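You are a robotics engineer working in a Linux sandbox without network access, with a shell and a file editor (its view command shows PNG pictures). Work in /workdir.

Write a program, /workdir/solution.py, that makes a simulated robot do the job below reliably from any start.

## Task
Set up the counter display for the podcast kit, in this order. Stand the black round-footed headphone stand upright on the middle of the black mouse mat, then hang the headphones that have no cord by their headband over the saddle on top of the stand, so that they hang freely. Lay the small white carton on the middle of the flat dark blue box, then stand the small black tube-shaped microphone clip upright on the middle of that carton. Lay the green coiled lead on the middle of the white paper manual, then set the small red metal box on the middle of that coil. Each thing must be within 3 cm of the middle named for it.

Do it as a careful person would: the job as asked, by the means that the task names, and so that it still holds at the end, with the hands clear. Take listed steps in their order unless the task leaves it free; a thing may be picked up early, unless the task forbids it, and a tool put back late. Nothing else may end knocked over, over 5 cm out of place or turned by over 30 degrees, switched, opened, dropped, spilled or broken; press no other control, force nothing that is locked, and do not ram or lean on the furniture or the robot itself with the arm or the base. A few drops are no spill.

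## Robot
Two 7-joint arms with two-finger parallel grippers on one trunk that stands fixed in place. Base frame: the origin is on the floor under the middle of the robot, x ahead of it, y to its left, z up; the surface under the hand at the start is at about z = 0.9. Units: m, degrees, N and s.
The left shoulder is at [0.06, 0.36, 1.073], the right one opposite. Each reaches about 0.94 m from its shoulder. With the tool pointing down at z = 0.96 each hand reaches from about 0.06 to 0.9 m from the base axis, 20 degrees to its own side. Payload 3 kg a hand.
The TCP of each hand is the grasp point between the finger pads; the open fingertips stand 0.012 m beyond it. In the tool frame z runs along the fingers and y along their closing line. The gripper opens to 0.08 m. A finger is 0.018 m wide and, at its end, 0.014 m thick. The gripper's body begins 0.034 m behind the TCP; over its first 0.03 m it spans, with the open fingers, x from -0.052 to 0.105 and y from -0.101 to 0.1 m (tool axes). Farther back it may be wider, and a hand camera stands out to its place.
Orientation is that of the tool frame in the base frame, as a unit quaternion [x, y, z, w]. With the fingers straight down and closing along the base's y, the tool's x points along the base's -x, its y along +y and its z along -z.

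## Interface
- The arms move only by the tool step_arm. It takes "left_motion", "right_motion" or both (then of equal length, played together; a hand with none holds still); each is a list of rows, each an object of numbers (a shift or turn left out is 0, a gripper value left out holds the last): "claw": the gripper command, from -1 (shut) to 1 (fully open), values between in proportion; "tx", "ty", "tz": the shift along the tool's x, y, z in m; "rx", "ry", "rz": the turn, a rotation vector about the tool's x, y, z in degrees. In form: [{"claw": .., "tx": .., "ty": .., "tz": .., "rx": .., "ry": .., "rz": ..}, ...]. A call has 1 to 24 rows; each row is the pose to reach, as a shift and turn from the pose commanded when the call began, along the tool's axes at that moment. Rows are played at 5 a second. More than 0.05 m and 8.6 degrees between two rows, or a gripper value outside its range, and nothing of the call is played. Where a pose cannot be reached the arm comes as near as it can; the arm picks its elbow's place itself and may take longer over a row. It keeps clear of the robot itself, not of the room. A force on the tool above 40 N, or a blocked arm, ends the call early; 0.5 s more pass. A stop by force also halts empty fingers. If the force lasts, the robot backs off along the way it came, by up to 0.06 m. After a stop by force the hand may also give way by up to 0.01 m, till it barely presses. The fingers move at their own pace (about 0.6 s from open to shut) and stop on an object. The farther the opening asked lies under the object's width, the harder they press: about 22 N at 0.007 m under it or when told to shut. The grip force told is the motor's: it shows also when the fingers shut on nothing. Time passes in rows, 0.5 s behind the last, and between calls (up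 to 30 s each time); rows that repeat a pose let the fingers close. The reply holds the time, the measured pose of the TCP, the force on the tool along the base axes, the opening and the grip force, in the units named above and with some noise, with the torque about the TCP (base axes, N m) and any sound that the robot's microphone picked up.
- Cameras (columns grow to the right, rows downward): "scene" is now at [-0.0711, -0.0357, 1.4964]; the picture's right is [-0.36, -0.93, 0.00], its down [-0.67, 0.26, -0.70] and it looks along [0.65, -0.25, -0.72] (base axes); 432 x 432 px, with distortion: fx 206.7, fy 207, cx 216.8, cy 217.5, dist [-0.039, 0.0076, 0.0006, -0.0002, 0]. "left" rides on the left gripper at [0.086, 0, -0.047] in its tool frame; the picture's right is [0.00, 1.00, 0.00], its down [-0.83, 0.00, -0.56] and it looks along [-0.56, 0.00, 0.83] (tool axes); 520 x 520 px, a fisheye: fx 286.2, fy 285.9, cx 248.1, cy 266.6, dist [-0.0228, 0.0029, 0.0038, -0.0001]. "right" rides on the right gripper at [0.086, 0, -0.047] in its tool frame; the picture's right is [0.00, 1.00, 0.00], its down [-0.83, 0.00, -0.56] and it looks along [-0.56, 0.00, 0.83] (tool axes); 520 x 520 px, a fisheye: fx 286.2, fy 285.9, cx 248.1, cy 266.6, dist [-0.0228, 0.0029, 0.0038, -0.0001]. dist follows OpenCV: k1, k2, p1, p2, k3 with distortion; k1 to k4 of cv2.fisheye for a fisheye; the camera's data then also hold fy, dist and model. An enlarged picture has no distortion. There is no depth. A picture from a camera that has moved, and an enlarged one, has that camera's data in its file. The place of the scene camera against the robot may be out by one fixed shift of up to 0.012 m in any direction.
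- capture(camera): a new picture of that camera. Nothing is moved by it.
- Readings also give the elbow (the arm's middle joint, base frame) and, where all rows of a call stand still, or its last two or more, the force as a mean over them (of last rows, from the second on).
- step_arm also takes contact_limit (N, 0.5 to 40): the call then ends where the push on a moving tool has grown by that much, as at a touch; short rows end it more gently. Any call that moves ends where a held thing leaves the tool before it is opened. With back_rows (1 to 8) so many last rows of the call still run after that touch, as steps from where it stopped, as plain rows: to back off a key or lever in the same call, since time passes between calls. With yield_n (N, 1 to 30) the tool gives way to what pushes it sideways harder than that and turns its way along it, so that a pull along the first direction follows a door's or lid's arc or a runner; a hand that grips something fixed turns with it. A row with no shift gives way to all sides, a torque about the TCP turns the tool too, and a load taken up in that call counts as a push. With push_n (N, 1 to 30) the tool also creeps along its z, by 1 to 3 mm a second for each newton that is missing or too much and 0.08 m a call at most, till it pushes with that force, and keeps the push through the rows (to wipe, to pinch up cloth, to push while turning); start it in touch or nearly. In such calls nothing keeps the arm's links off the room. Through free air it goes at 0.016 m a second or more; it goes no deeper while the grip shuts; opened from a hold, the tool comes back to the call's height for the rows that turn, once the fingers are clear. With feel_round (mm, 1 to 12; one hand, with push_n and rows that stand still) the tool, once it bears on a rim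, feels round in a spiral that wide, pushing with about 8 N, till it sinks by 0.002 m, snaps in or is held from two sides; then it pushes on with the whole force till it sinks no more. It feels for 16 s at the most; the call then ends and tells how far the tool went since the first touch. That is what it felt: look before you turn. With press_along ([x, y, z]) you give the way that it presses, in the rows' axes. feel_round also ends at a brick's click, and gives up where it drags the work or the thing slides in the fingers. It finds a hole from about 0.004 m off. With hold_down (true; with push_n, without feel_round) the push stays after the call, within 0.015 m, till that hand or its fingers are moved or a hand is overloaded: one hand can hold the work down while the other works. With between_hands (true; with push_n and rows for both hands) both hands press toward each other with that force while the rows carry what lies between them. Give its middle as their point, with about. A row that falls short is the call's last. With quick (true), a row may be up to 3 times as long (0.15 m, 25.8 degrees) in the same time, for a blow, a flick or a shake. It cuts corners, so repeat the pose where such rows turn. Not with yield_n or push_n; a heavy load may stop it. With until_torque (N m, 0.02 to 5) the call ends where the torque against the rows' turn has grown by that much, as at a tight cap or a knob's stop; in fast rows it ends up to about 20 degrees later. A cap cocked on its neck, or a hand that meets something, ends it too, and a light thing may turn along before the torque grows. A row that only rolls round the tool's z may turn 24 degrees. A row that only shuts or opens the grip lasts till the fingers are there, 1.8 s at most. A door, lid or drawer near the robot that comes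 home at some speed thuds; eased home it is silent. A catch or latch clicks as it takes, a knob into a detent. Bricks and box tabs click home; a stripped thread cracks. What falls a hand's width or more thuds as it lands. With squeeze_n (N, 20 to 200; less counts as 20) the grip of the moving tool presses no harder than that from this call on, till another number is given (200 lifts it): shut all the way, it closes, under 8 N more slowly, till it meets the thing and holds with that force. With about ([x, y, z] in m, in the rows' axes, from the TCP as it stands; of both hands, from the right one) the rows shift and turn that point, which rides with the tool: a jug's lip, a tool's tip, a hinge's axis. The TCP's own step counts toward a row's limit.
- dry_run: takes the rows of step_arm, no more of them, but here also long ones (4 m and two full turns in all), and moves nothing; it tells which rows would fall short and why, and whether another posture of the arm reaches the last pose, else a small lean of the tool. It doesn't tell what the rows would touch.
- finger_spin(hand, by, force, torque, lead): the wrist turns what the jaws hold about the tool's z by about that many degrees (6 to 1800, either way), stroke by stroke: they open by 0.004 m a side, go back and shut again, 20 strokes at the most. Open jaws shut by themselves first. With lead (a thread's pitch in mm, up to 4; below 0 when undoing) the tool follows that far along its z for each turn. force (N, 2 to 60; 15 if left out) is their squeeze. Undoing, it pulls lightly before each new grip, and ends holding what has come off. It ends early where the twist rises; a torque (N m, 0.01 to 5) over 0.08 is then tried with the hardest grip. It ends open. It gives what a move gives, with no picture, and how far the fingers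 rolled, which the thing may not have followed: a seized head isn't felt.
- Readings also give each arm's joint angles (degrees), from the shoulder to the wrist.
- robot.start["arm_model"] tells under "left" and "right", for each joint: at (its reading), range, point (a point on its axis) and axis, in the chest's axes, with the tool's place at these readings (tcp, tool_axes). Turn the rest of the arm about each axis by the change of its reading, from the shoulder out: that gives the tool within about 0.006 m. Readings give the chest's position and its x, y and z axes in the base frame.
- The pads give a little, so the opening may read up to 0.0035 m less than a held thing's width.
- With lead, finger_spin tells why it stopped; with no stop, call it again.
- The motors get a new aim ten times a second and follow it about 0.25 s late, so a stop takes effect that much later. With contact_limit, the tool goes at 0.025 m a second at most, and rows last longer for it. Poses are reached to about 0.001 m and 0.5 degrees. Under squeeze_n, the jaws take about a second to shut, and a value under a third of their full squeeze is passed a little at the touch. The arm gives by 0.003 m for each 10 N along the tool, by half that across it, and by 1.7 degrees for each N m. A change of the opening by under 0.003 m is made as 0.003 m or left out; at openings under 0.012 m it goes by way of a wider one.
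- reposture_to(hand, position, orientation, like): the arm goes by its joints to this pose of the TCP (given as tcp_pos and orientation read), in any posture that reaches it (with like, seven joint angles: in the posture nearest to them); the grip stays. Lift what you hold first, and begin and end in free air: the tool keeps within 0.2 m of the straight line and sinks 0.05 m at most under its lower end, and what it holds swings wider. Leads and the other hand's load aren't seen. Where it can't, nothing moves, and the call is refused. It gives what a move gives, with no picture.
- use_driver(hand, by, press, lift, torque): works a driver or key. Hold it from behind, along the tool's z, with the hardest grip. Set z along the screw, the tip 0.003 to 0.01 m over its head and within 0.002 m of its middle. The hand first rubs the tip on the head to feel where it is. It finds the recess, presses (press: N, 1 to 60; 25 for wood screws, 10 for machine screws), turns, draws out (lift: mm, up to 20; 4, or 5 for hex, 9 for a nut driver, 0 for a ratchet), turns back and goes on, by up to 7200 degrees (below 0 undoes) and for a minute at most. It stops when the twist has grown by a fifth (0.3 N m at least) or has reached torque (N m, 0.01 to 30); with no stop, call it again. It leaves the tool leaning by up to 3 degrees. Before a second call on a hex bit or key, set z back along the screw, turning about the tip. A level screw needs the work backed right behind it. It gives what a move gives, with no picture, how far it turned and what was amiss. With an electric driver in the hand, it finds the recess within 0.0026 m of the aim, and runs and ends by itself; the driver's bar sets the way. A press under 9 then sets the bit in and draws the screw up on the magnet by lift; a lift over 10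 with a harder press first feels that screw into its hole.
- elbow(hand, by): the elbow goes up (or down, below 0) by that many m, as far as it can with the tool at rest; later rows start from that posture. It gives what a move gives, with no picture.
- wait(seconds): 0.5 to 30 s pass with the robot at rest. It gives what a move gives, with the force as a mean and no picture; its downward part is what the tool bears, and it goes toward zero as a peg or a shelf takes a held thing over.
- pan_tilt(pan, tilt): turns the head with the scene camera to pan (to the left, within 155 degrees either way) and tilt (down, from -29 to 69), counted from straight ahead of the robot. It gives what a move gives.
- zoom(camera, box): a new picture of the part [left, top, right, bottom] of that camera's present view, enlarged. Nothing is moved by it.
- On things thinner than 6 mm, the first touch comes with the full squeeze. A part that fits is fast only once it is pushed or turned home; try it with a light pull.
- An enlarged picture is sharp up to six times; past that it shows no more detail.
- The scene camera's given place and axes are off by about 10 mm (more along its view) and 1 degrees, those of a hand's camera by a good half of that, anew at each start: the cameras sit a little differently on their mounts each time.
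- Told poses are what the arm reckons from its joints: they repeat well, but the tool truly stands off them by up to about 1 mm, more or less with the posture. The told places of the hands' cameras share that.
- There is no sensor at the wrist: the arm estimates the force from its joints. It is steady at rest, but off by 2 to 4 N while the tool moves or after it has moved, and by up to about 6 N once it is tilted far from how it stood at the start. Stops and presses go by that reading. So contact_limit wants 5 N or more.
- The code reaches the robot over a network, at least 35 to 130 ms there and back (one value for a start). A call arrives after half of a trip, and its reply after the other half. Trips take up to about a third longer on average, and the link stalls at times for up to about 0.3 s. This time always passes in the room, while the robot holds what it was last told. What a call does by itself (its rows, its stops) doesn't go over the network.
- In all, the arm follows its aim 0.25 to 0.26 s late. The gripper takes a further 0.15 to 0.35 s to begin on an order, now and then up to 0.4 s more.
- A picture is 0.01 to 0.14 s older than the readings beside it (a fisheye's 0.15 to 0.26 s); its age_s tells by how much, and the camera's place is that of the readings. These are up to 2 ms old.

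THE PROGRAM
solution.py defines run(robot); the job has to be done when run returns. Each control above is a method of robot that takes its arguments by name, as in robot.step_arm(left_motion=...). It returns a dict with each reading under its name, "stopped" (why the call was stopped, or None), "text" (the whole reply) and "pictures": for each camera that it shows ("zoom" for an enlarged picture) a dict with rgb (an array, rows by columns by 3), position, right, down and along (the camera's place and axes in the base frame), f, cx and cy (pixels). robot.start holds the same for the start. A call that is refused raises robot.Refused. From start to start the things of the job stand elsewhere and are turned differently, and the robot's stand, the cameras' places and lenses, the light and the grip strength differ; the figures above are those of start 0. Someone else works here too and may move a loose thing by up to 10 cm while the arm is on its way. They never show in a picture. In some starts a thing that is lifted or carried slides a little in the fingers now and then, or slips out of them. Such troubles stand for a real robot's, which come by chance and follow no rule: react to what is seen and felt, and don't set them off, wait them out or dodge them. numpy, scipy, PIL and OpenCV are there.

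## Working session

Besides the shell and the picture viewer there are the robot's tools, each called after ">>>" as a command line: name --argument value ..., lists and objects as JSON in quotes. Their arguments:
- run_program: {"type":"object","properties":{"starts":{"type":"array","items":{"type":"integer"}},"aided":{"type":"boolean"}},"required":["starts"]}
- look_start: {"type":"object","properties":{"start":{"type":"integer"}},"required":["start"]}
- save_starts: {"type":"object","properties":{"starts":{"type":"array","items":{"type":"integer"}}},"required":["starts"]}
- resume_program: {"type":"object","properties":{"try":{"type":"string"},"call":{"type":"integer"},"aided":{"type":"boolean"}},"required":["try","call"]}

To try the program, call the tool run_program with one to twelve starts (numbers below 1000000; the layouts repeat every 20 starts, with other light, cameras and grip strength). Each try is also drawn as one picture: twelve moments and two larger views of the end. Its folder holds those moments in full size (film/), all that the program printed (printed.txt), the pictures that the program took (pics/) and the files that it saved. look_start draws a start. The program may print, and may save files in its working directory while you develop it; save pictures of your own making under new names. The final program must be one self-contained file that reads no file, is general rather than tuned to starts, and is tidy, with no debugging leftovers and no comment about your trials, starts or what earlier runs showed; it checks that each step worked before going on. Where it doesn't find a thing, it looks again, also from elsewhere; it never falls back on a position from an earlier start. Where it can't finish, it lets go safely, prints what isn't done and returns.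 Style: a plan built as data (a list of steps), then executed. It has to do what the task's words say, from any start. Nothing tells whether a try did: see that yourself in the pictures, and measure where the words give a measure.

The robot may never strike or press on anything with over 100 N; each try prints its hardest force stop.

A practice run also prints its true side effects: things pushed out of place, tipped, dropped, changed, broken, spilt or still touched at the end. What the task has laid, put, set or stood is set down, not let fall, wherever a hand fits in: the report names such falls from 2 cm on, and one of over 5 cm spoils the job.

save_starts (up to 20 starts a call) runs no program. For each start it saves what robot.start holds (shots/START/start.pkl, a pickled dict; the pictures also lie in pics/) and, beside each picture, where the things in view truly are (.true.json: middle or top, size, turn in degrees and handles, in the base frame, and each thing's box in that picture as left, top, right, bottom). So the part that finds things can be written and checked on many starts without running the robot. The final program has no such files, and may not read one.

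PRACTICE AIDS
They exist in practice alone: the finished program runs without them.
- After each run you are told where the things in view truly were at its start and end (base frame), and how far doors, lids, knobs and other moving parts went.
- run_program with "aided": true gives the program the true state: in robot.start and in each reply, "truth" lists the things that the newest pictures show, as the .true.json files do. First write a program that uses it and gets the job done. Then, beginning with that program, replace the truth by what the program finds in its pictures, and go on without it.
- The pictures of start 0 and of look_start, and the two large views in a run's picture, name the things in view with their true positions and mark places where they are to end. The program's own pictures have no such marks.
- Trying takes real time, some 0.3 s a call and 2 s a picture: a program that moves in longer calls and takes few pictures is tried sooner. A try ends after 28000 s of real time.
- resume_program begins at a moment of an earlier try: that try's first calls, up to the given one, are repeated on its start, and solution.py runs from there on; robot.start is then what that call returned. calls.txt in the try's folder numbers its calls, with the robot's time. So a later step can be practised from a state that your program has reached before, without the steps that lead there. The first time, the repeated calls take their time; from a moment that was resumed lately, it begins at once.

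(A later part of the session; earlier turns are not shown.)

>>> run_program --starts '[60,61,62,63,64,65,66,67,68,69]' --aided true

```text
start 60: the program ran to its end; ended at 206 s after 121 calls; force stops 0; side effects: none; picture: runs/026_start60/film.png
truly, at the start (base frame, m): headphone stand middle [0.524, 0.048, 1.011], turned 173.0 degrees; mouse mat middle [0.362, -0.203, 0.901], turned -48.0 degrees; spare headphones middle [0.371, -0.469, 1.004], turned 99.0 degrees; headphone stand saddle top [0.524, 0.048, 1.121], turned 173.0 degrees; microphone carton middle [0.631, -0.161, 0.93], turned 0.0 degrees; adapter box middle [0.745, -0.424, 0.925], turned 168.0 degrees; microphone clip middle [0.349, 0.101, 0.935], turned 75.0 degrees; coiled lead middle [0.74, -0.658, 0.915], turned 140.0 degrees; manual middle [0.447, -0.734, 0.907], turned 78.0 degrees; direct box middle [0.594, -0.572, 0.912], turned 80.0 degrees
truly, at the end (base frame, m): headphone stand middle [0.362, -0.203, 1.014], turned 43.0 degrees; mouse mat middle [0.362, -0.203, 0.901], turned -48.0 degrees; spare headphones middle [0.362, -0.204, 1.032], turned 43.0 degrees; headphone stand saddle top [0.362, -0.203, 1.124], turned 43.0 degrees; microphone carton middle [0.745, -0.424, 0.98], turned -12.0 degrees; adapter box middle [0.745, -0.424, 0.925], turned 168.0 degrees; microphone clip middle [0.744, -0.423, 1.045], turned 64.0 degrees; coiled lead middle [0.446, -0.734, 0.927], turned 138.0 degrees; manual middle [0.448, -0.734, 0.907], turned 77.0 degrees; direct box middle [0.446, -0.737, 0.954], turned 116.0 degrees; boom forearm middle [0.149, 0.595, 1.275], turned to -0.0 degrees (shut -40.0, open 60.0)
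truly, parts that move: rear case latch turns from 0 (shut) to 80 (open) degrees: -0 at the start, -0 to -0 on the way, -0 at the end; boom forearm turns from -40 (shut) to 60 (open) degrees: -0 at the start, -0 to -0 on the way, -0 at the end; channel four level knob turns from 0 (shut) to 270 (open) degrees: 110 at the start, 110 to 110 on the way, 110 at the end; channel four bass knob turns from 0 (shut) to 270 (open) degrees: 70 at the start, 70 to 70 on the way, 70 at the end; channel four treble knob turns from 0 (shut) to 270 (open) degrees: 135 at the start, 135 to 135 on the way, 135 at the end; channel three level knob turns from 0 (shut) to 270 (open) degrees: 160 at the start, 160 to 160 on the way, 160 at the end; channel three bass knob turns from 0 (shut) to 270 (open) degrees: 110 at the start, 110 to 110 on the way, 110 at the end; channel three treble knob turns from 0 (shut) to 270 (open) degrees: 70 at the start, 70 to 70 on the way, 70 at the end

start 61: the program ran to its end; ended at 216 s after 130 calls; force stops 0; side effects: none; picture: runs/026_start61/film.png
truly, at the start (base frame, m): headphone stand middle [0.549, 0.234, 1.011], turned 21.0 degrees; mouse mat middle [0.37, 0.029, 0.901], turned -178.0 degrees; spare headphones middle [0.532, -0.262, 1.004], turned -11.0 degrees; headphone stand saddle top [0.549, 0.234, 1.121], turned 21.0 degrees; microphone carton middle [0.765, 0.362, 0.93], turned 0.0 degrees; adapter box middle [0.697, -0.029, 0.925], turned 83.0 degrees; microphone clip middle [0.372, 0.51, 0.935], turned -75.0 degrees; coiled lead middle [0.782, -0.433, 0.915], turned -57.0 degrees; manual middle [0.484, -0.585, 0.907], turned -71.0 degrees; direct box middle [0.798, -0.221, 0.912], turned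 156.0 degrees
truly, at the end (base frame, m): headphone stand middle [0.371, 0.03, 1.014], turned 32.0 degrees; mouse mat middle [0.37, 0.029, 0.901], turned -178.0 degrees; spare headphones middle [0.372, 0.028, 1.032], turned 33.0 degrees; headphone stand saddle top [0.371, 0.029, 1.124], turned 32.0 degrees; microphone carton middle [0.698, -0.029, 0.98], turned 83.0 degrees; adapter box middle [0.697, -0.029, 0.925], turned 82.0 degrees; microphone clip middle [0.698, -0.028, 1.045], turned -79.0 degrees; coiled lead middle [0.484, -0.588, 0.926], turned -72.0 degrees; manual middle [0.485, -0.585, 0.907], turned -72.0 degrees; direct box middle [0.485, -0.587, 0.953], turned 132.0 degrees; rear case latch middle [0.171, -0.726, 1.174], turned to -0.0 degrees (shut 0.0, open 80.0)
truly, parts that move: rear case latch turns from 0 (shut) to 80 (open) degrees: -0 at the start, -0 to -0 on the way, -0 at the end; channel four level knob turns from 0 (shut) to 270 (open) degrees: 110 at the start, 110 to 110 on the way, 110 at the end; channel four bass knob turns from 0 (shut) to 270 (open) degrees: 70 at the start, 70 to 70 on the way, 70 at the end; channel four treble knob turns from 0 (shut) to 270 (open) degrees: 135 at the start, 135 to 135 on the way, 135 at the end; channel four input slides from 0 (shut) to 0 (open) mm: -0 at the start, -0 to -0 on the way, -0 at the end; channel three level knob turns from 0 (shut) to 270 (open) degrees: 160 at the start, 160 to 160 on the way, 160 at the end; channel three bass knob turns from 0 (shut) to 270 (open) degrees: 110 at the start, 110 to 110 on the way, 110 at the end; channel three input slides from 0 (shut) to 0 (open) mm: -0 at the start, -0 to -0 on the way, -0 at the end
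stand the microphone clip on the carton: clip not where it was

start 62: the program ran to its end; ended at 297 s after 168 calls; force stops 0; side effects: mic carton tipped; mic carton was dropped, not set down; microphone carton was let fall 6 cm into its place; picture: runs/026_start62/film.png
truly, at the start (base frame, m): headphone stand middle [0.29, 0.165, 1.011], turned 40.0 degrees; mouse mat middle [0.397, -0.042, 0.901], turned -163.0 degrees; spare headphones middle [0.38, -0.398, 1.004], turned -122.0 degrees; headphone stand saddle top [0.29, 0.165, 1.121], turned 40.0 degrees; microphone carton middle [0.599, 0.101, 0.93], turned 0.0 degrees; adapter box middle [0.641, -0.262, 0.925], turned -128.0 degrees; microphone clip middle [0.435, 0.23, 0.935], turned -74.0 degrees; coiled lead middle [0.68, -0.707, 0.915], turned -136.0 degrees; manual middle [0.361, -0.728, 0.907], turned 159.0 degrees; direct box middle [0.741, -0.428, 0.912], turned -168.0 degrees
truly, at the end (base frame, m): headphone stand middle [0.397, -0.041, 1.014], turned 18.0 degrees; mouse mat middle [0.397, -0.042, 0.901], turned -163.0 degrees; spare headphones middle [0.397, -0.043, 1.032], turned -162.0 degrees; headphone stand saddle top [0.397, -0.042, 1.124], turned 18.0 degrees; microphone carton middle [0.668, -0.065, 0.935], turned 26.0 degrees; adapter box middle [0.641, -0.262, 0.925], turned -128.0 degrees; microphone clip middle [0.435, 0.23, 0.935], turned -74.0 degrees; coiled lead middle [0.359, -0.729, 0.926], turned -141.0 degrees; manual middle [0.361, -0.728, 0.907], turned 159.0 degrees; direct box middle [0.36, -0.733, 0.953], turned -164.0 degrees
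truly, parts that move: rear case latch turns from 0 (shut) to 80 (open) degrees: -0 at the start, -0 to -0 on the way, -0 at the end; channel four level knob turns from 0 (shut) to 270 (open) degrees: 110 at the start, 110 to 110 on the way, 110 at the end; channel three level knob turns from 0 (shut) to 270 (open) degrees: 160 at the start, 160 to 160 on the way, 160 at the end; channel four bass knob turns from 0 (shut) to 270 (open) degrees: 70 at the start, 70 to 70 on the way, 70 at the end; channel two level knob turns from 0 (shut) to 270 (open) degrees: 135 at the start, 135 to 135 on the way, 135 at the end; channel three bass knob turns from 0 (shut) to 270 (open) degrees: 110 at the start, 110 to 110 on the way, 110 at the end; channel four treble knob turns from 0 (shut) to 270 (open) degrees: 135 at the start, 135 to 135 on the way, 135 at the end; channel four input slides from 0 (shut) to 0 (open) mm: -0 at the start, -0 to -0 on the way, -0 at the end
lay the carton on the blue box: carton slipped in the fingers
lay the carton on the blue box: carton slipped in the fingers
lay the carton on the blue box: carton lying on its side
lay the carton on the blue box: no way to move the carton
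lay the carton on the blue box: no way to move the carton
lay the carton on the blue box: no way to move the carton
lay the carton on the blue box: no way to move the carton
lay the carton on the blue box: no way to move the carton
lay the carton on the blue box: no way to move the carton
set the red box on the coil: red box slipped in the fingers
set the red box on the coil: red box slipped in the fingers
NOT DONE: lay the carton on the blue box
NOT DONE: stand the microphone clip on the carton

start 63: the program ran to its end; ended at 244 s after 141 calls; force stops 0; side effects: none; picture: runs/026_start63/film.png
truly, at the start (base frame, m): headphone stand middle [0.569, 0.198, 1.011], turned -178.0 degrees; mouse mat middle [0.416, 0.004, 0.901], turned 44.0 degrees; spare headphones middle [0.416, -0.251, 1.004], turned 7.0 degrees; headphone stand saddle top [0.569, 0.198, 1.121], turned -178.0 degrees; microphone carton middle [0.817, 0.113, 0.93], turned 0.0 degrees; adapter box middle [0.75, -0.125, 0.925], turned 109.0 degrees; microphone clip middle [0.467, 0.35, 0.935], turned 45.0 degrees; coiled lead middle [0.72, -0.514, 0.915], turned 36.0 degrees; manual middle [0.391, -0.501, 0.907], turned 91.0 degrees; direct box middle [0.664, -0.286, 0.912], turned -18.0 degrees
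truly, at the end (base frame, m): headphone stand middle [0.415, 0.005, 1.014], turned 44.0 degrees; mouse mat middle [0.416, 0.004, 0.901], turned 44.0 degrees; spare headphones middle [0.415, 0.005, 1.032], turned 44.0 degrees; headphone stand saddle top [0.415, 0.005, 1.124], turned 44.0 degrees; microphone carton middle [0.752, -0.135, 0.98], turned 49.0 degrees; adapter box middle [0.75, -0.125, 0.925], turned 109.0 degrees; microphone clip middle [0.752, -0.135, 1.045], turned 49.0 degrees; coiled lead middle [0.4, -0.503, 0.926], turned 31.0 degrees; manual middle [0.39, -0.501, 0.907], turned 91.0 degrees; direct box middle [0.398, -0.501, 0.953], turned 7.0 degrees; rear case latch middle [0.22, -0.726, 1.174], turned to -0.0 degrees (shut 0.0, open 80.0); boom forearm middle [0.199, 0.695, 1.275], turned to -0.0 degrees (shut -40.0, open 60.0)
truly, parts that move: case lid turns from 0 (shut) to 88 (open) degrees: 0 at the start, 0 to 0 on the way, 0 at the end; rear case latch turns from 0 (shut) to 80 (open) degrees: -0 at the start, -0 to -0 on the way, -0 at the end; front case latch turns from 0 (shut) to 80 (open) degrees: -0 at the start, -0 to -0 on the way, -0 at the end; boom forearm turns from -40 (shut) to 60 (open) degrees: -0 at the start, -0 to -0 on the way, -0 at the end; channel four level knob turns from 0 (shut) to 270 (open) degrees: 110 at the start, 110 to 110 on the way, 110 at the end; channel four bass knob turns from 0 (shut) to 270 (open) degrees: 70 at the start, 70 to 70 on the way, 70 at the end; channel four treble knob turns from 0 (shut) to 270 (open) degrees: 135 at the start, 135 to 135 on the way, 135 at the end; channel three level knob turns from 0 (shut) to 270 (open) degrees: 160 at the start, 160 to 160 on the way,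 160 at the end
lay the coiled lead on the manual: coil slipped in the fingers

start 64: the program ran to its end; ended at 244 s after 160 calls; force stops 0; side effects: none; picture: runs/026_start64/film.png
truly, at the start (base frame, m): headphone stand middle [0.277, 0.201, 1.011], turned 102.0 degrees; mouse mat middle [0.271, -0.013, 0.901], turned -70.0 degrees; spare headphones middle [0.42, -0.318, 1.004], turned -162.0 degrees; headphone stand saddle top [0.277, 0.201, 1.121], turned 102.0 degrees; microphone carton middle [0.58, 0.188, 0.93], turned 0.0 degrees; adapter box middle [0.578, -0.121, 0.925], turned -77.0 degrees; microphone clip middle [0.466, 0.308, 0.935], turned 39.0 degrees; coiled lead middle [0.566, -0.618, 0.915], turned 5.0 degrees; manual middle [0.271, -0.546, 0.909], turned -123.0 degrees; direct box middle [0.582, -0.386, 0.912], turned 107.0 degrees
truly, at the end (base frame, m): headphone stand middle [0.272, -0.013, 1.014], turned 50.0 degrees; mouse mat middle [0.271, -0.013, 0.901], turned -70.0 degrees; spare headphones middle [0.272, -0.014, 1.032], turned -129.0 degrees; headphone stand saddle top [0.272, -0.014, 1.124], turned 50.0 degrees; microphone carton middle [0.58, -0.122, 0.98], turned -77.0 degrees; adapter box middle [0.578, -0.121, 0.925], turned -77.0 degrees; microphone clip middle [0.579, -0.122, 1.045], turned 21.0 degrees; coiled lead middle [0.272, -0.552, 0.928], turned 58.0 degrees; manual middle [0.271, -0.547, 0.909], turned -123.0 degrees; direct box middle [0.275, -0.553, 0.955], turned 83.0 degrees
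truly, parts that move: rear case latch turns from 0 (shut) to 80 (open) degrees: -0 at the start, -0 to -0 on the way, -0 at the end; channel four level knob turns from 0 (shut) to 270 (open) degrees: 110 at the start, 110 to 110 on the way, 110 at the end; channel four bass knob turns from 0 (shut) to 270 (open) degrees: 70 at the start, 70 to 70 on the way, 70 at the end; channel three level knob turns from 0 (shut) to 270 (open) degrees: 160 at the start, 160 to 160 on the way, 160 at the end; channel four treble knob turns from 0 (shut) to 270 (open) degrees: 135 at the start, 135 to 135 on the way, 135 at the end; channel three bass knob turns from 0 (shut) to 270 (open) degrees: 110 at the start, 110 to 110 on the way, 110 at the end; channel two level knob turns from 0 (shut) to 270 (open) degrees: 135 at the start, 135 to 135 on the way, 135 at the end; channel four input slides from 0 (shut) to 0 (open) mm: -0 at the start, -0 to -0 on the way, -0 at the end
lay the carton on the blue box: carton slipped in the fingers
lay the coiled lead on the manual: coil slipped in the fingers
lay the coiled lead on the manual: coil not where it was

start 65: the program ran to its end; ended at 233 s after 136 calls; force stops 0; side effects: none; picture: runs/026_start65/film.png
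truly, at the start (base frame, m): headphone stand middle [0.334, 0.101, 1.011], turned 106.0 degrees; mouse mat middle [0.372, -0.178, 0.901], turned 85.0 degrees; spare headphones middle [0.302, -0.413, 1.004], turned 118.0 degrees; headphone stand saddle top [0.334, 0.101, 1.121], turned 106.0 degrees; microphone carton middle [0.534, -0.133, 0.93], turned 0.0 degrees; adapter box middle [0.662, -0.348, 0.925], turned 10.0 degrees; microphone clip middle [0.36, 0.308, 0.935], turned -167.0 degrees; coiled lead middle [0.687, -0.653, 0.915], turned -81.0 degrees; manual middle [0.392, -0.692, 0.907], turned -69.0 degrees; direct box middle [0.566, -0.603, 0.912], turned -98.0 degrees
truly, at the end (base frame, m): headphone stand middle [0.372, -0.176, 1.014], turned -5.0 degrees; mouse mat middle [0.372, -0.178, 0.901], turned 85.0 degrees; spare headphones middle [0.372, -0.176, 1.032], turned 175.0 degrees; headphone stand saddle top [0.372, -0.176, 1.124], turned -5.0 degrees; microphone carton middle [0.662, -0.346, 0.98], turned 11.0 degrees; adapter box middle [0.662, -0.348, 0.925], turned 10.0 degrees; microphone clip middle [0.66, -0.348, 1.045], turned 177.0 degrees; coiled lead middle [0.394, -0.693, 0.927], turned -69.0 degrees; manual middle [0.392, -0.693, 0.908], turned -69.0 degrees; direct box middle [0.397, -0.692, 0.954], turned -94.0 degrees
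truly, parts that move: rear case latch turns from 0 (shut) to 80 (open) degrees: -0 at the start, -0 to -0 on the way, -0 at the end; channel four level knob turns from 0 (shut) to 270 (open) degrees: 110 at the start, 110 to 110 on the way, 110 at the end; channel four bass knob turns from 0 (shut) to 270 (open) degrees: 70 at the start, 70 to 70 on the way, 70 at the end; channel three level knob turns from 0 (shut) to 270 (open) degrees: 160 at the start, 160 to 160 on the way, 160 at the end; channel three bass knob turns from 0 (shut) to 270 (open) degrees: 110 at the start, 110 to 110 on the way, 110 at the end; channel four treble knob turns from 0 (shut) to 270 (open) degrees: 135 at the start, 135 to 135 on the way, 135 at the end; channel two level knob turns from 0 (shut) to 270 (open) degrees: 135 at the start, 135 to 135 on the way, 135 at the end; case lid turns from 0 (shut) to 88 (open) degrees: 0 at the start, 0 to 0 on the way, 0 at the end
stand the headphone stand on the mouse mat: stand slipped in the fingers

start 66: the program ran to its end; ended at 222 s after 123 calls; force stops 0; side effects: none; picture: runs/026_start66/film.png
truly, at the start (base frame, m): headphone stand middle [0.446, 0.141, 1.011], turned -52.0 degrees; mouse mat middle [0.375, -0.178, 0.901], turned 93.0 degrees; spare headphones middle [0.459, -0.417, 1.004], turned -159.0 degrees; headphone stand saddle top [0.446, 0.141, 1.121], turned -52.0 degrees; microphone carton middle [0.633, 0.077, 0.93], turned 0.0 degrees; adapter box middle [0.742, -0.157, 0.925], turned 175.0 degrees; microphone clip middle [0.339, 0.298, 0.935], turned 28.0 degrees; coiled lead middle [0.644, -0.51, 0.915], turned -3.0 degrees; manual middle [0.441, -0.661, 0.907], turned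 -157.0 degrees; direct box middle [0.695, -0.365, 0.912], turned 15.0 degrees
truly, at the end (base frame, m): headphone stand middle [0.374, -0.18, 1.014], turned 3.0 degrees; mouse mat middle [0.375, -0.178, 0.901], turned 93.0 degrees; spare headphones middle [0.374, -0.18, 1.032], turned -176.0 degrees; headphone stand saddle top [0.374, -0.18, 1.124], turned 3.0 degrees; microphone carton middle [0.742, -0.157, 0.98], turned -5.0 degrees; adapter box middle [0.742, -0.157, 0.925], turned 175.0 degrees; microphone clip middle [0.741, -0.158, 1.045], turned 20.0 degrees; coiled lead middle [0.443, -0.664, 0.926], turned -7.0 degrees; manual middle [0.441, -0.661, 0.907], turned -157.0 degrees; direct box middle [0.443, -0.669, 0.953], turned 16.0 degrees; rear case latch middle [0.171, -0.726, 1.174], turned to -0.0 degrees (shut 0.0, open 80.0)
truly, parts that move: rear case latch turns from 0 (shut) to 80 (open) degrees: -0 at the start, -0 to -0 on the way, -0 at the end; channel four level knob turns from 0 (shut) to 270 (open) degrees: 110 at the start, 110 to 110 on the way, 110 at the end; channel four bass knob turns from 0 (shut) to 270 (open) degrees: 70 at the start, 70 to 70 on the way, 70 at the end; channel three level knob turns from 0 (shut) to 270 (open) degrees: 160 at the start, 160 to 160 on the way, 160 at the end; channel four treble knob turns from 0 (shut) to 270 (open) degrees: 135 at the start, 135 to 135 on the way, 135 at the end; channel three bass knob turns from 0 (shut) to 270 (open) degrees: 110 at the start, 110 to 110 on the way, 110 at the end; channel two level knob turns from 0 (shut) to 270 (open) degrees: 135 at the start, 135 to 135 on the way, 135 at the end; channel four input slides from 0 (shut) to 0 (open) mm: -0 at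 the start, -0 to -0 on the way, -0 at the end

start 67: the program ran to its end; ended at 205 s after 123 calls; force stops 0; side effects: none; picture: runs/026_start67/film.png
truly, at the start (base frame, m): headphone stand middle [0.491, 0.019, 1.011], turned 89.0 degrees; mouse mat middle [0.344, -0.171, 0.901], turned 150.0 degrees; spare headphones middle [0.354, -0.363, 1.004], turned -169.0 degrees; headphone stand saddle top [0.491, 0.019, 1.121], turned 89.0 degrees; microphone carton middle [0.678, -0.052, 0.93], turned 0.0 degrees; adapter box middle [0.747, -0.331, 0.925], turned 18.0 degrees; microphone clip middle [0.266, 0.086, 0.935], turned 35.0 degrees; coiled lead middle [0.667, -0.696, 0.915], turned -66.0 degrees; manual middle [0.452, -0.709, 0.906], turned -88.0 degrees; direct box middle [0.579, -0.374, 0.912], turned 78.0 degrees; rear case latch middle [0.121, -0.776, 1.174], turned to -0.0 degrees (shut 0.0, open 80.0)
truly, at the end (base frame, m): headphone stand middle [0.343, -0.168, 1.014], turned 30.0 degrees; mouse mat middle [0.344, -0.171, 0.901], turned 150.0 degrees; spare headphones middle [0.343, -0.169, 1.032], turned -150.0 degrees; headphone stand saddle top [0.343, -0.168, 1.124], turned 30.0 degrees; microphone carton middle [0.753, -0.332, 0.98], turned 19.0 degrees; adapter box middle [0.747, -0.331, 0.925], turned 18.0 degrees; microphone clip middle [0.753, -0.332, 1.045], turned 45.0 degrees; coiled lead middle [0.45, -0.704, 0.923], turned -58.0 degrees; manual middle [0.454, -0.709, 0.904], turned -88.0 degrees; direct box middle [0.453, -0.704, 0.946], turned 95.0 degrees
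truly, parts that move: rear case latch turns from 0 (shut) to 80 (open) degrees: -0 at the start, -0 to -0 on the way, -0 at the end; channel four level knob turns from 0 (shut) to 270 (open) degrees: 110 at the start, 110 to 110 on the way, 110 at the end; channel four bass knob turns from 0 (shut) to 270 (open) degrees: 70 at the start, 70 to 70 on the way, 70 at the end; channel four treble knob turns from 0 (shut) to 270 (open) degrees: 135 at the start, 135 to 135 on the way, 135 at the end; channel three level knob turns from 0 (shut) to 270 (open) degrees: 160 at the start, 160 to 160 on the way, 160 at the end; channel three bass knob turns from 0 (shut) to 270 (open) degrees: 110 at the start, 110 to 110 on the way, 110 at the end; channel four input slides from 0 (shut) to 0 (open) mm: -0 at the start, -0 to -0 on the way, -0 at the end; channel three input slides from 0 (shut) to 0 (open) mm: -0 at the start, -0 to -0 on the way, -0 at the end

start 68: the program ran to its end; ended at 223 s after 138 calls; force stops 0; side effects: none; picture: runs/026_start68/film.png
truly, at the start (base frame, m): headphone stand middle [0.435, 0.053, 1.011], turned 19.0 degrees; mouse mat middle [0.5, -0.132, 0.901], turned -90.0 degrees; spare headphones middle [0.422, -0.314, 1.004], turned -1.0 degrees; headphone stand saddle top [0.435, 0.053, 1.121], turned 19.0 degrees; microphone carton middle [0.685, 0.005, 0.93], turned 0.0 degrees; adapter box middle [0.779, -0.226, 0.925], turned -176.0 degrees; microphone clip middle [0.394, 0.478, 0.935], turned -20.0 degrees; coiled lead middle [0.67, -0.594, 0.915], turned -11.0 degrees; manual middle [0.435, -0.667, 0.907], turned -133.0 degrees; direct box middle [0.621, -0.37, 0.912], turned 89.0 degrees
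truly, at the end (base frame, m): headphone stand middle [0.502, -0.131, 1.014], turned 0.0 degrees; mouse mat middle [0.5, -0.132, 0.901], turned -90.0 degrees; spare headphones middle [0.501, -0.132, 1.032], turned 0.0 degrees; headphone stand saddle top [0.502, -0.131, 1.124], turned 0.0 degrees; microphone carton middle [0.779, -0.226, 0.98], turned 4.0 degrees; adapter box middle [0.779, -0.226, 0.925], turned -176.0 degrees; microphone clip middle [0.779, -0.226, 1.045], turned -14.0 degrees; coiled lead middle [0.431, -0.667, 0.926], turned -12.0 degrees; manual middle [0.434, -0.668, 0.907], turned -132.0 degrees; direct box middle [0.432, -0.664, 0.953], turned 144.0 degrees; rear case latch middle [0.22, -0.726, 1.174], turned to -0.0 degrees (shut 0.0, open 80.0); boom forearm middle [0.199, 0.695, 1.275], turned to -0.0 degrees (shut -40.0, open 60.0)
truly, parts that move: rear case latch turns from 0 (shut) to 80 (open) degrees: -0 at the start, -0 to -0 on the way, -0 at the end; case lid turns from 0 (shut) to 88 (open) degrees: 0 at the start, 0 to 0 on the way, 0 at the end; front case latch turns from 0 (shut) to 80 (open) degrees: -0 at the start, -0 to -0 on the way, -0 at the end; boom forearm turns from -40 (shut) to 60 (open) degrees: -0 at the start, -0 to -0 on the way, -0 at the end; channel four level knob turns from 0 (shut) to 270 (open) degrees: 110 at the start, 110 to 110 on the way, 110 at the end; channel four bass knob turns from 0 (shut) to 270 (open) degrees: 70 at the start, 70 to 70 on the way, 70 at the end; channel three level knob turns from 0 (shut) to 270 (open) degrees: 160 at the start, 160 to 160 on the way, 160 at the end; channel four treble knob turns from 0 (shut) to 270 (open) degrees: 135 at the start, 135 to 135 on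 the way, 135 at the end

start 69: the program ran to its end; ended at 200 s after 121 calls; force stops 0; side effects: none; picture: runs/026_start69/film.png
truly, at the start (base frame, m): headphone stand middle [0.348, 0.14, 1.011], turned 107.0 degrees; mouse mat middle [0.302, -0.083, 0.901], turned 69.0 degrees; spare headphones middle [0.412, -0.308, 1.004], turned -87.0 degrees; headphone stand saddle top [0.348, 0.14, 1.121], turned 107.0 degrees; microphone carton middle [0.537, 0.214, 0.93], turned 0.0 degrees; adapter box middle [0.611, -0.234, 0.925], turned -71.0 degrees; microphone clip middle [0.397, 0.25, 0.935], turned 176.0 degrees; coiled lead middle [0.735, -0.64, 0.915], turned -178.0 degrees; manual middle [0.374, -0.551, 0.909], turned 118.0 degrees; direct box middle [0.684, -0.401, 0.912], turned -39.0 degrees
truly, at the end (base frame, m): headphone stand middle [0.302, -0.083, 1.014], turned 39.0 degrees; mouse mat middle [0.302, -0.083, 0.901], turned 69.0 degrees; spare headphones middle [0.303, -0.084, 1.032], turned -141.0 degrees; headphone stand saddle top [0.302, -0.083, 1.124], turned 39.0 degrees; microphone carton middle [0.61, -0.234, 0.98], turned -71.0 degrees; adapter box middle [0.611, -0.234, 0.925], turned -71.0 degrees; microphone clip middle [0.609, -0.236, 1.045], turned 177.0 degrees; coiled lead middle [0.377, -0.555, 0.928], turned 178.0 degrees; manual middle [0.375, -0.551, 0.908], turned 118.0 degrees; direct box middle [0.376, -0.558, 0.954], turned -26.0 degrees
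truly, parts that move: rear case latch turns from 0 (shut) to 80 (open) degrees: -0 at the start, -0 to -0 on the way, -0 at the end; channel four level knob turns from 0 (shut) to 270 (open) degrees: 110 at the start, 110 to 110 on the way, 110 at the end; channel four bass knob turns from 0 (shut) to 270 (open) degrees: 70 at the start, 70 to 70 on the way, 70 at the end; channel three level knob turns from 0 (shut) to 270 (open) degrees: 160 at the start, 160 to 160 on the way, 160 at the end; channel four treble knob turns from 0 (shut) to 270 (open) degrees: 135 at the start, 135 to 135 on the way, 135 at the end; channel three bass knob turns from 0 (shut) to 270 (open) degrees: 110 at the start, 110 to 110 on the way, 110 at the end; channel two level knob turns from 0 (shut) to 270 (open) degrees: 135 at the start, 135 to 135 on the way, 135 at the end; channel four input slides from 0 (shut) to 0 (open) mm: -0 at the start, -0 to -0 on the way, -0 at the end
```

```bash
cd /workdir/dev; ./lg 026_start62 40 125 | cut -c1-190; cat /workdir/runs/026_start62/printed.txt | tail -20
```

```text
#40 step r rows 2 [ 0.398 -0.042 1.148] w 0.036 g 20.5 F [0.3, 0.1, -2.3] 
#41 step r rows 15 guard [ 0.399 -0.042 1.138] w 0.036 g 20.3 F [-0.3, -0.5, -2.3] STOP8 touch
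#41 lowered True dz 6.0
#42 step r rows 2 [ 0.399 -0.042 1.138] w 0.0648 g 0.0 F [-0.4, -0.6, 0.2] 
#43 step r rows 8 [ 0.398 -0.043 1.262] w 0.0648 g 0.1 F [0.3, 0.0, 0.5] 
#44 repo r dq 1 [ 0.38 -0.5 1.42] w 0.0648 g 0.1 F [-0.7, 0.5, -0.2] 
{left 17} {right 18} {scene 19} #47 REVIEWED 1 1 inf inf inf inf
#47 CHOOSE carton -> blue box right cost 0.0/3.7 lean 0 h 3
#48 repo r dq 1 [0.598 0.102 1.073] w 0.0648 g 0.1 F [0.5, 0.5, 0.5] 
{right 20} #49 follow carton q 0.96 n 116 moved 3 mm 0 at [0.6 0.103 0.931] y0 t0 ERR 1 2 1 a0 (tilt 0)
#50 step r rows 4 [0.6 0.104 1.002] w 0.08 g 0.1 F [-0.6, 0.2, 1.0] 
{right 21} #51 follow carton q 0.96 n 116 moved 0 mm 0 at [0.601 0.103 0.931] y0 t0 ERR 2 2 1 a0 (tilt 0)
#52 step r rows 2 [0.6 0.102 0.991] w 0.08 g 0.1 F [-0.2, 0.2, -0.3] 
#53 step r rows 9 guard [0.601 0.102 0.949] w 0.08 g 0.0 F [0.0, -0.2, 0.7] 
{right 22} #54 follow carton q 0.86 n 52 moved 2 mm 1 at [0.602 0.103 0.931] y0 t0 ERR 3 2 1 a-1 (tilt 0)
#55 step r rows 2 [0.601 0.102 0.949] w 0.0692 g 20.2 F [0.6, 0.6, 0.4] 
#56 step r rows 22 [ 0.612 -0.002 1.02 ] w 0.0 g 15.6 F [-0.8, 0.8, 1.1] STOP9 the held thing left the tool
#57 wait r [ 0.612 -0.002 1.02 ] w 0.0 g 15.9 F [-0.3, 0.9, 1.2] 
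#58 step r rows 8 [ 0.613 -0.003 1.145] w 0.0 g 15.5 F [-0.7, 0.3, -0.2] 
#58 PRINT lay the carton on the blue box: carton slipped in the fingers
#59 repo r dq 1 [ 0.379 -0.5 1.42 ] w 0.0 g 15.7 F [-0.7, 0.0, 0.1] 
{left 23} {right 24} {scene 25} #62 seek carton 0.25 q 0.98 n 285 at [0.601 0.009 0.93 ] y12 t0 ERR -1 1 0 a0 (tilt 0)
#62 LOCATE carton q 0.98 v 3 at [0.601 0.009 0.93 ] y12 t0 ERR -1 1 0 a0 (tilt 0)
#62 REVIEWED 1 1 inf inf inf inf
#62 CHOOSE carton -> blue box right cost 1.5/5.4 lean 8 h 3
#63 repo r dq 1 [0.609 0.01 1.072] w 0.0 g 15.6 F [-0.5, 0.3, -1.1] 
{right 26} #64 follow carton q 0.89 n 116 moved 2 mm 0 at [0.603 0.01 0.931] y12 t0 ERR 1 2 1 a0 (tilt 0)
#65 step r rows 4 [0.61 0.012 1.001] w 0.08 g 0.1 F [-0.4, -0.2, -0.4] 
{right 27} #66 follow carton q 0.93 n 116 moved 1 mm 0 at [0.604 0.009 0.931] y12 t0 ERR 2 1 1 a0 (tilt 0)
#67 step r rows 2 [0.61 0.01 0.99] w 0.08 g 0.1 F [0.6, 0.4, -0.7] 
#68 step r rows 9 guard [0.603 0.01 0.948] w 0.08 g 0.1 F [-0.4, 0.5, 1.0] 
{right 28} #69 follow carton q 0.89 n 56 moved 1 mm 0 at [0.604 0.009 0.93 ] y12 t0 ERR 2 1 0 a0 (tilt 0)
#70 step r rows 2 [0.603 0.01 0.948] w 0.072 g 19.9 F [-0.4, 0.0, 0.8] 
#71 step r rows 18 [ 0.626 -0.149 1.02 ] w 0.0104 g 0.0 F [-0.2, 1.3, 0.5] STOP12 the held thing left the tool
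#72 wait r [ 0.626 -0.149 1.02 ] w 0.0 g 15.6 F [-0.2, 1.0, 0.4] 
#73 step r rows 8 [ 0.632 -0.145 1.144] w 0.0 g 15.5 F [-0.1, -0.2, 0.3] 
#73 PRINT lay the carton on the blue box: carton slipped in the fingers
#74 repo r dq 1 [ 0.38 -0.5 1.42] w 0.0 g 16.0 F [-1.0, -0.2, 0.5] 
{left 29} {right 30} {scene 31} #77 seek carton 0.25 q 0.95 n 279 at [ 0.667 -0.064 0.932] y27 t0 ERR -1 1 -3 a2 (tilt 90)
#77 LOCATE carton q 0.95 v 3 at [ 0.667 -0.064 0.932] y27 t0 ERR -1 1 -3 a2 (tilt 90)
#77 REVIEWED 1 0 inf inf inf inf
#77 CHOOSE carton -> blue box right cost 0.0/3.4 lean 0 h 5
#78 repo r dq 3 [ 0.667 -0.063 1.074] w 0.0 g 15.6 F [-0.1, 0.4, 1.1] 
{right 32} #79 follow carton q 0.78 n 116 moved 5 mm 2 at [ 0.669 -0.066 0.928] y26 t0 ERR 1 -1 -7 a0 (tilt 90)
#79 PRINT lay the carton on the blue box: carton lying on its side
#80 repo r dq 1 [ 0.379 -0.5 1.42 ] w 0.0 g 15.7 F [0.6, 0.5, -0.5] 
{left 33} {right 34} {scene 35} #83 REVIEWED 1 1 inf inf inf inf
#83 PRINT lay the carton on the blue box: no way to move the carton
{left 36} {right 37} {scene 38} #86 REVIEWED 1 1 inf inf inf inf
#86 PRINT lay the carton on the blue box: no way to move the carton
{left 39} {right 40} {scene 41} #89 REVIEWED 1 1 inf inf inf inf
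#89 PRINT lay the carton on the blue box: no way to move the carton
{left 42} {right 43} {scene 44} #92 REVIEWED 1 1 inf inf inf inf
#92 PRINT lay the carton on the blue box: no way to move the carton
{left 45} {right 46} {scene 47} #95 REVIEWED 1 1 inf inf inf inf
#95 PRINT lay the carton on the blue box: no way to move the carton
{left 48} {right 49} {scene 50} #98 REVIEWED 1 1 inf inf inf inf
#98 PRINT lay the carton on the blue box: no way to move the carton
{left 51} {right 52} {scene 53} #101 REVIEWED 1 1 inf inf inf inf
#101 CHOOSE coil -> manual right cost 0.3/0.6 lean 0 h 3
#102 repo r dq 1 [ 0.638 -0.661 1.046] w 0.0 g 15.8 F [0.9, 1.0, 0.8] 
{right 54} #103 follow coil q 0.85 n 311 moved 1 mm 1 at [ 0.683 -0.706 0.915] y-135 t0 ERR 3 1 0 a1 (tilt 0)
#104 step r rows 4 [ 0.639 -0.662 0.977] w 0.034 g 0.0 F [0.2, 0.2, -0.2] 
{right 55} #105 follow coil q 0.87 n 266 moved 1 mm 1 at [ 0.682 -0.708 0.915] y-136 t0 ERR 2 -1 0 a0 (tilt 0)
#106 step r rows 2 [ 0.638 -0.662 0.966] w 0.034 g 0.1 F [-0.3, 0.4, 0.7] 
#107 step r rows 9 guard [ 0.639 -0.663 0.921] w 0.034 g 0.1 F [-0.4, 0.3, 0.0] 
{right 56} #108 follow coil q 0.86 n 109 moved 1 mm 2 at [ 0.683 -0.707 0.915] y-134 t0 ERR 3 0 0 a2 (tilt 0)
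#109 step r rows 2 [ 0.639 -0.663 0.921] w 0.0176 g 19.8 F [-0.5, 0.3, -0.1] 
#110 step r rows 19 [ 0.322 -0.682 0.956] w 0.0172 g 20.1 F [0.6, -0.3, -1.5] 
{right 57} #111 held coil q 0.89 n 102 moved 0 mm 0 at [ 0.363 -0.73 0.948] y-140 t3 ERR 4 -1 0 a0 (tilt 3)
#111 follow manual q 0.92 n 57 moved 2 mm 0 at [ 0.362 -0.729 0.908] y158 t2 ERR 1 -1 1 a0 (tilt 2)
#112 step r rows 2 [ 0.321 -0.683 0.95 ] w 0.0172 g 20.0 F [0.2, -0.6, -2.2] 
#113 step r rows 14 guard [ 0.321 -0.683 0.933] w 0.0172 g 20.3 F [-0.6, -0.2, -1.7] STOP12 touch
#113 lowered True dz -0.2
#114 step r rows 2 [ 0.321 -0.683 0.933] w 0.0344 g 0.1 F [0.0, -0.1, 0.5] 
#115 step r rows 8 [ 0.319 -0.685 1.058] w 0.0344 g 0.0 F [-0.1, 0.9, 0.8] 
#116 repo r dq 1 [ 0.38 -0.5 1.42] w 0.0344 g 0.1 F [-0.3, 0.6, -0.4] 
{left 58} {right 59} {scene 60} #119 REVIEWED 1 1 inf inf 1 inf
#119 CHOOSE red box -> coil right cost 2.7/3.8 lean 0 h 3
#120 repo r dq 1 [ 0.742 -0.427 1.05 ] w 0.0344 g 0.0 F [0.3, 1.1, 0.3] 
{right 61} #121 follow red box q 0.93 n 62 moved 3 mm 0 at [ 0.742 -0.43 0.913] y12 t0 ERR 1 -2 1 a0 (tilt 0)
#122 step r rows 4 [ 0.742 -0.431 0.98 ] w 0.0724 g 0.1 F [-1.2, -0.1, 0.3] 
{right 62} #123 follow red box q 0.93 n 62 moved 1 mm 0 at [ 0.743 -0.43 0.912] y12 t0 ERR 2 -2 0 a0 (tilt 0)
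#124 step r rows 2 [ 0.742 -0.43 0.969] w 0.0724 g 0.1 F [-0.2, 1.1, 0.7] 
#125 step r rows 9 guard [ 0.743 -0.429 0.926] w 0.0724 g 0.1 F [-0.9, 0.9, 1.0] 
lay the carton on the blue box: carton slipped in the fingers
lay the carton on the blue box: carton slipped in the fingers
lay the carton on the blue box: carton lying on its side
lay the carton on the blue box: no way to move the carton
lay the carton on the blue box: no way to move the carton
lay the carton on the blue box: no way to move the carton
lay the carton on the blue box: no way to move the carton
lay the carton on the blue box: no way to move the carton
lay the carton on the blue box: no way to move the carton
set the red box on the coil: red box slipped in the fingers
set the red box on the coil: red box slipped in the fingers
NOT DONE: lay the carton on the blue box
NOT DONE: stand the microphone clip on the carton
```

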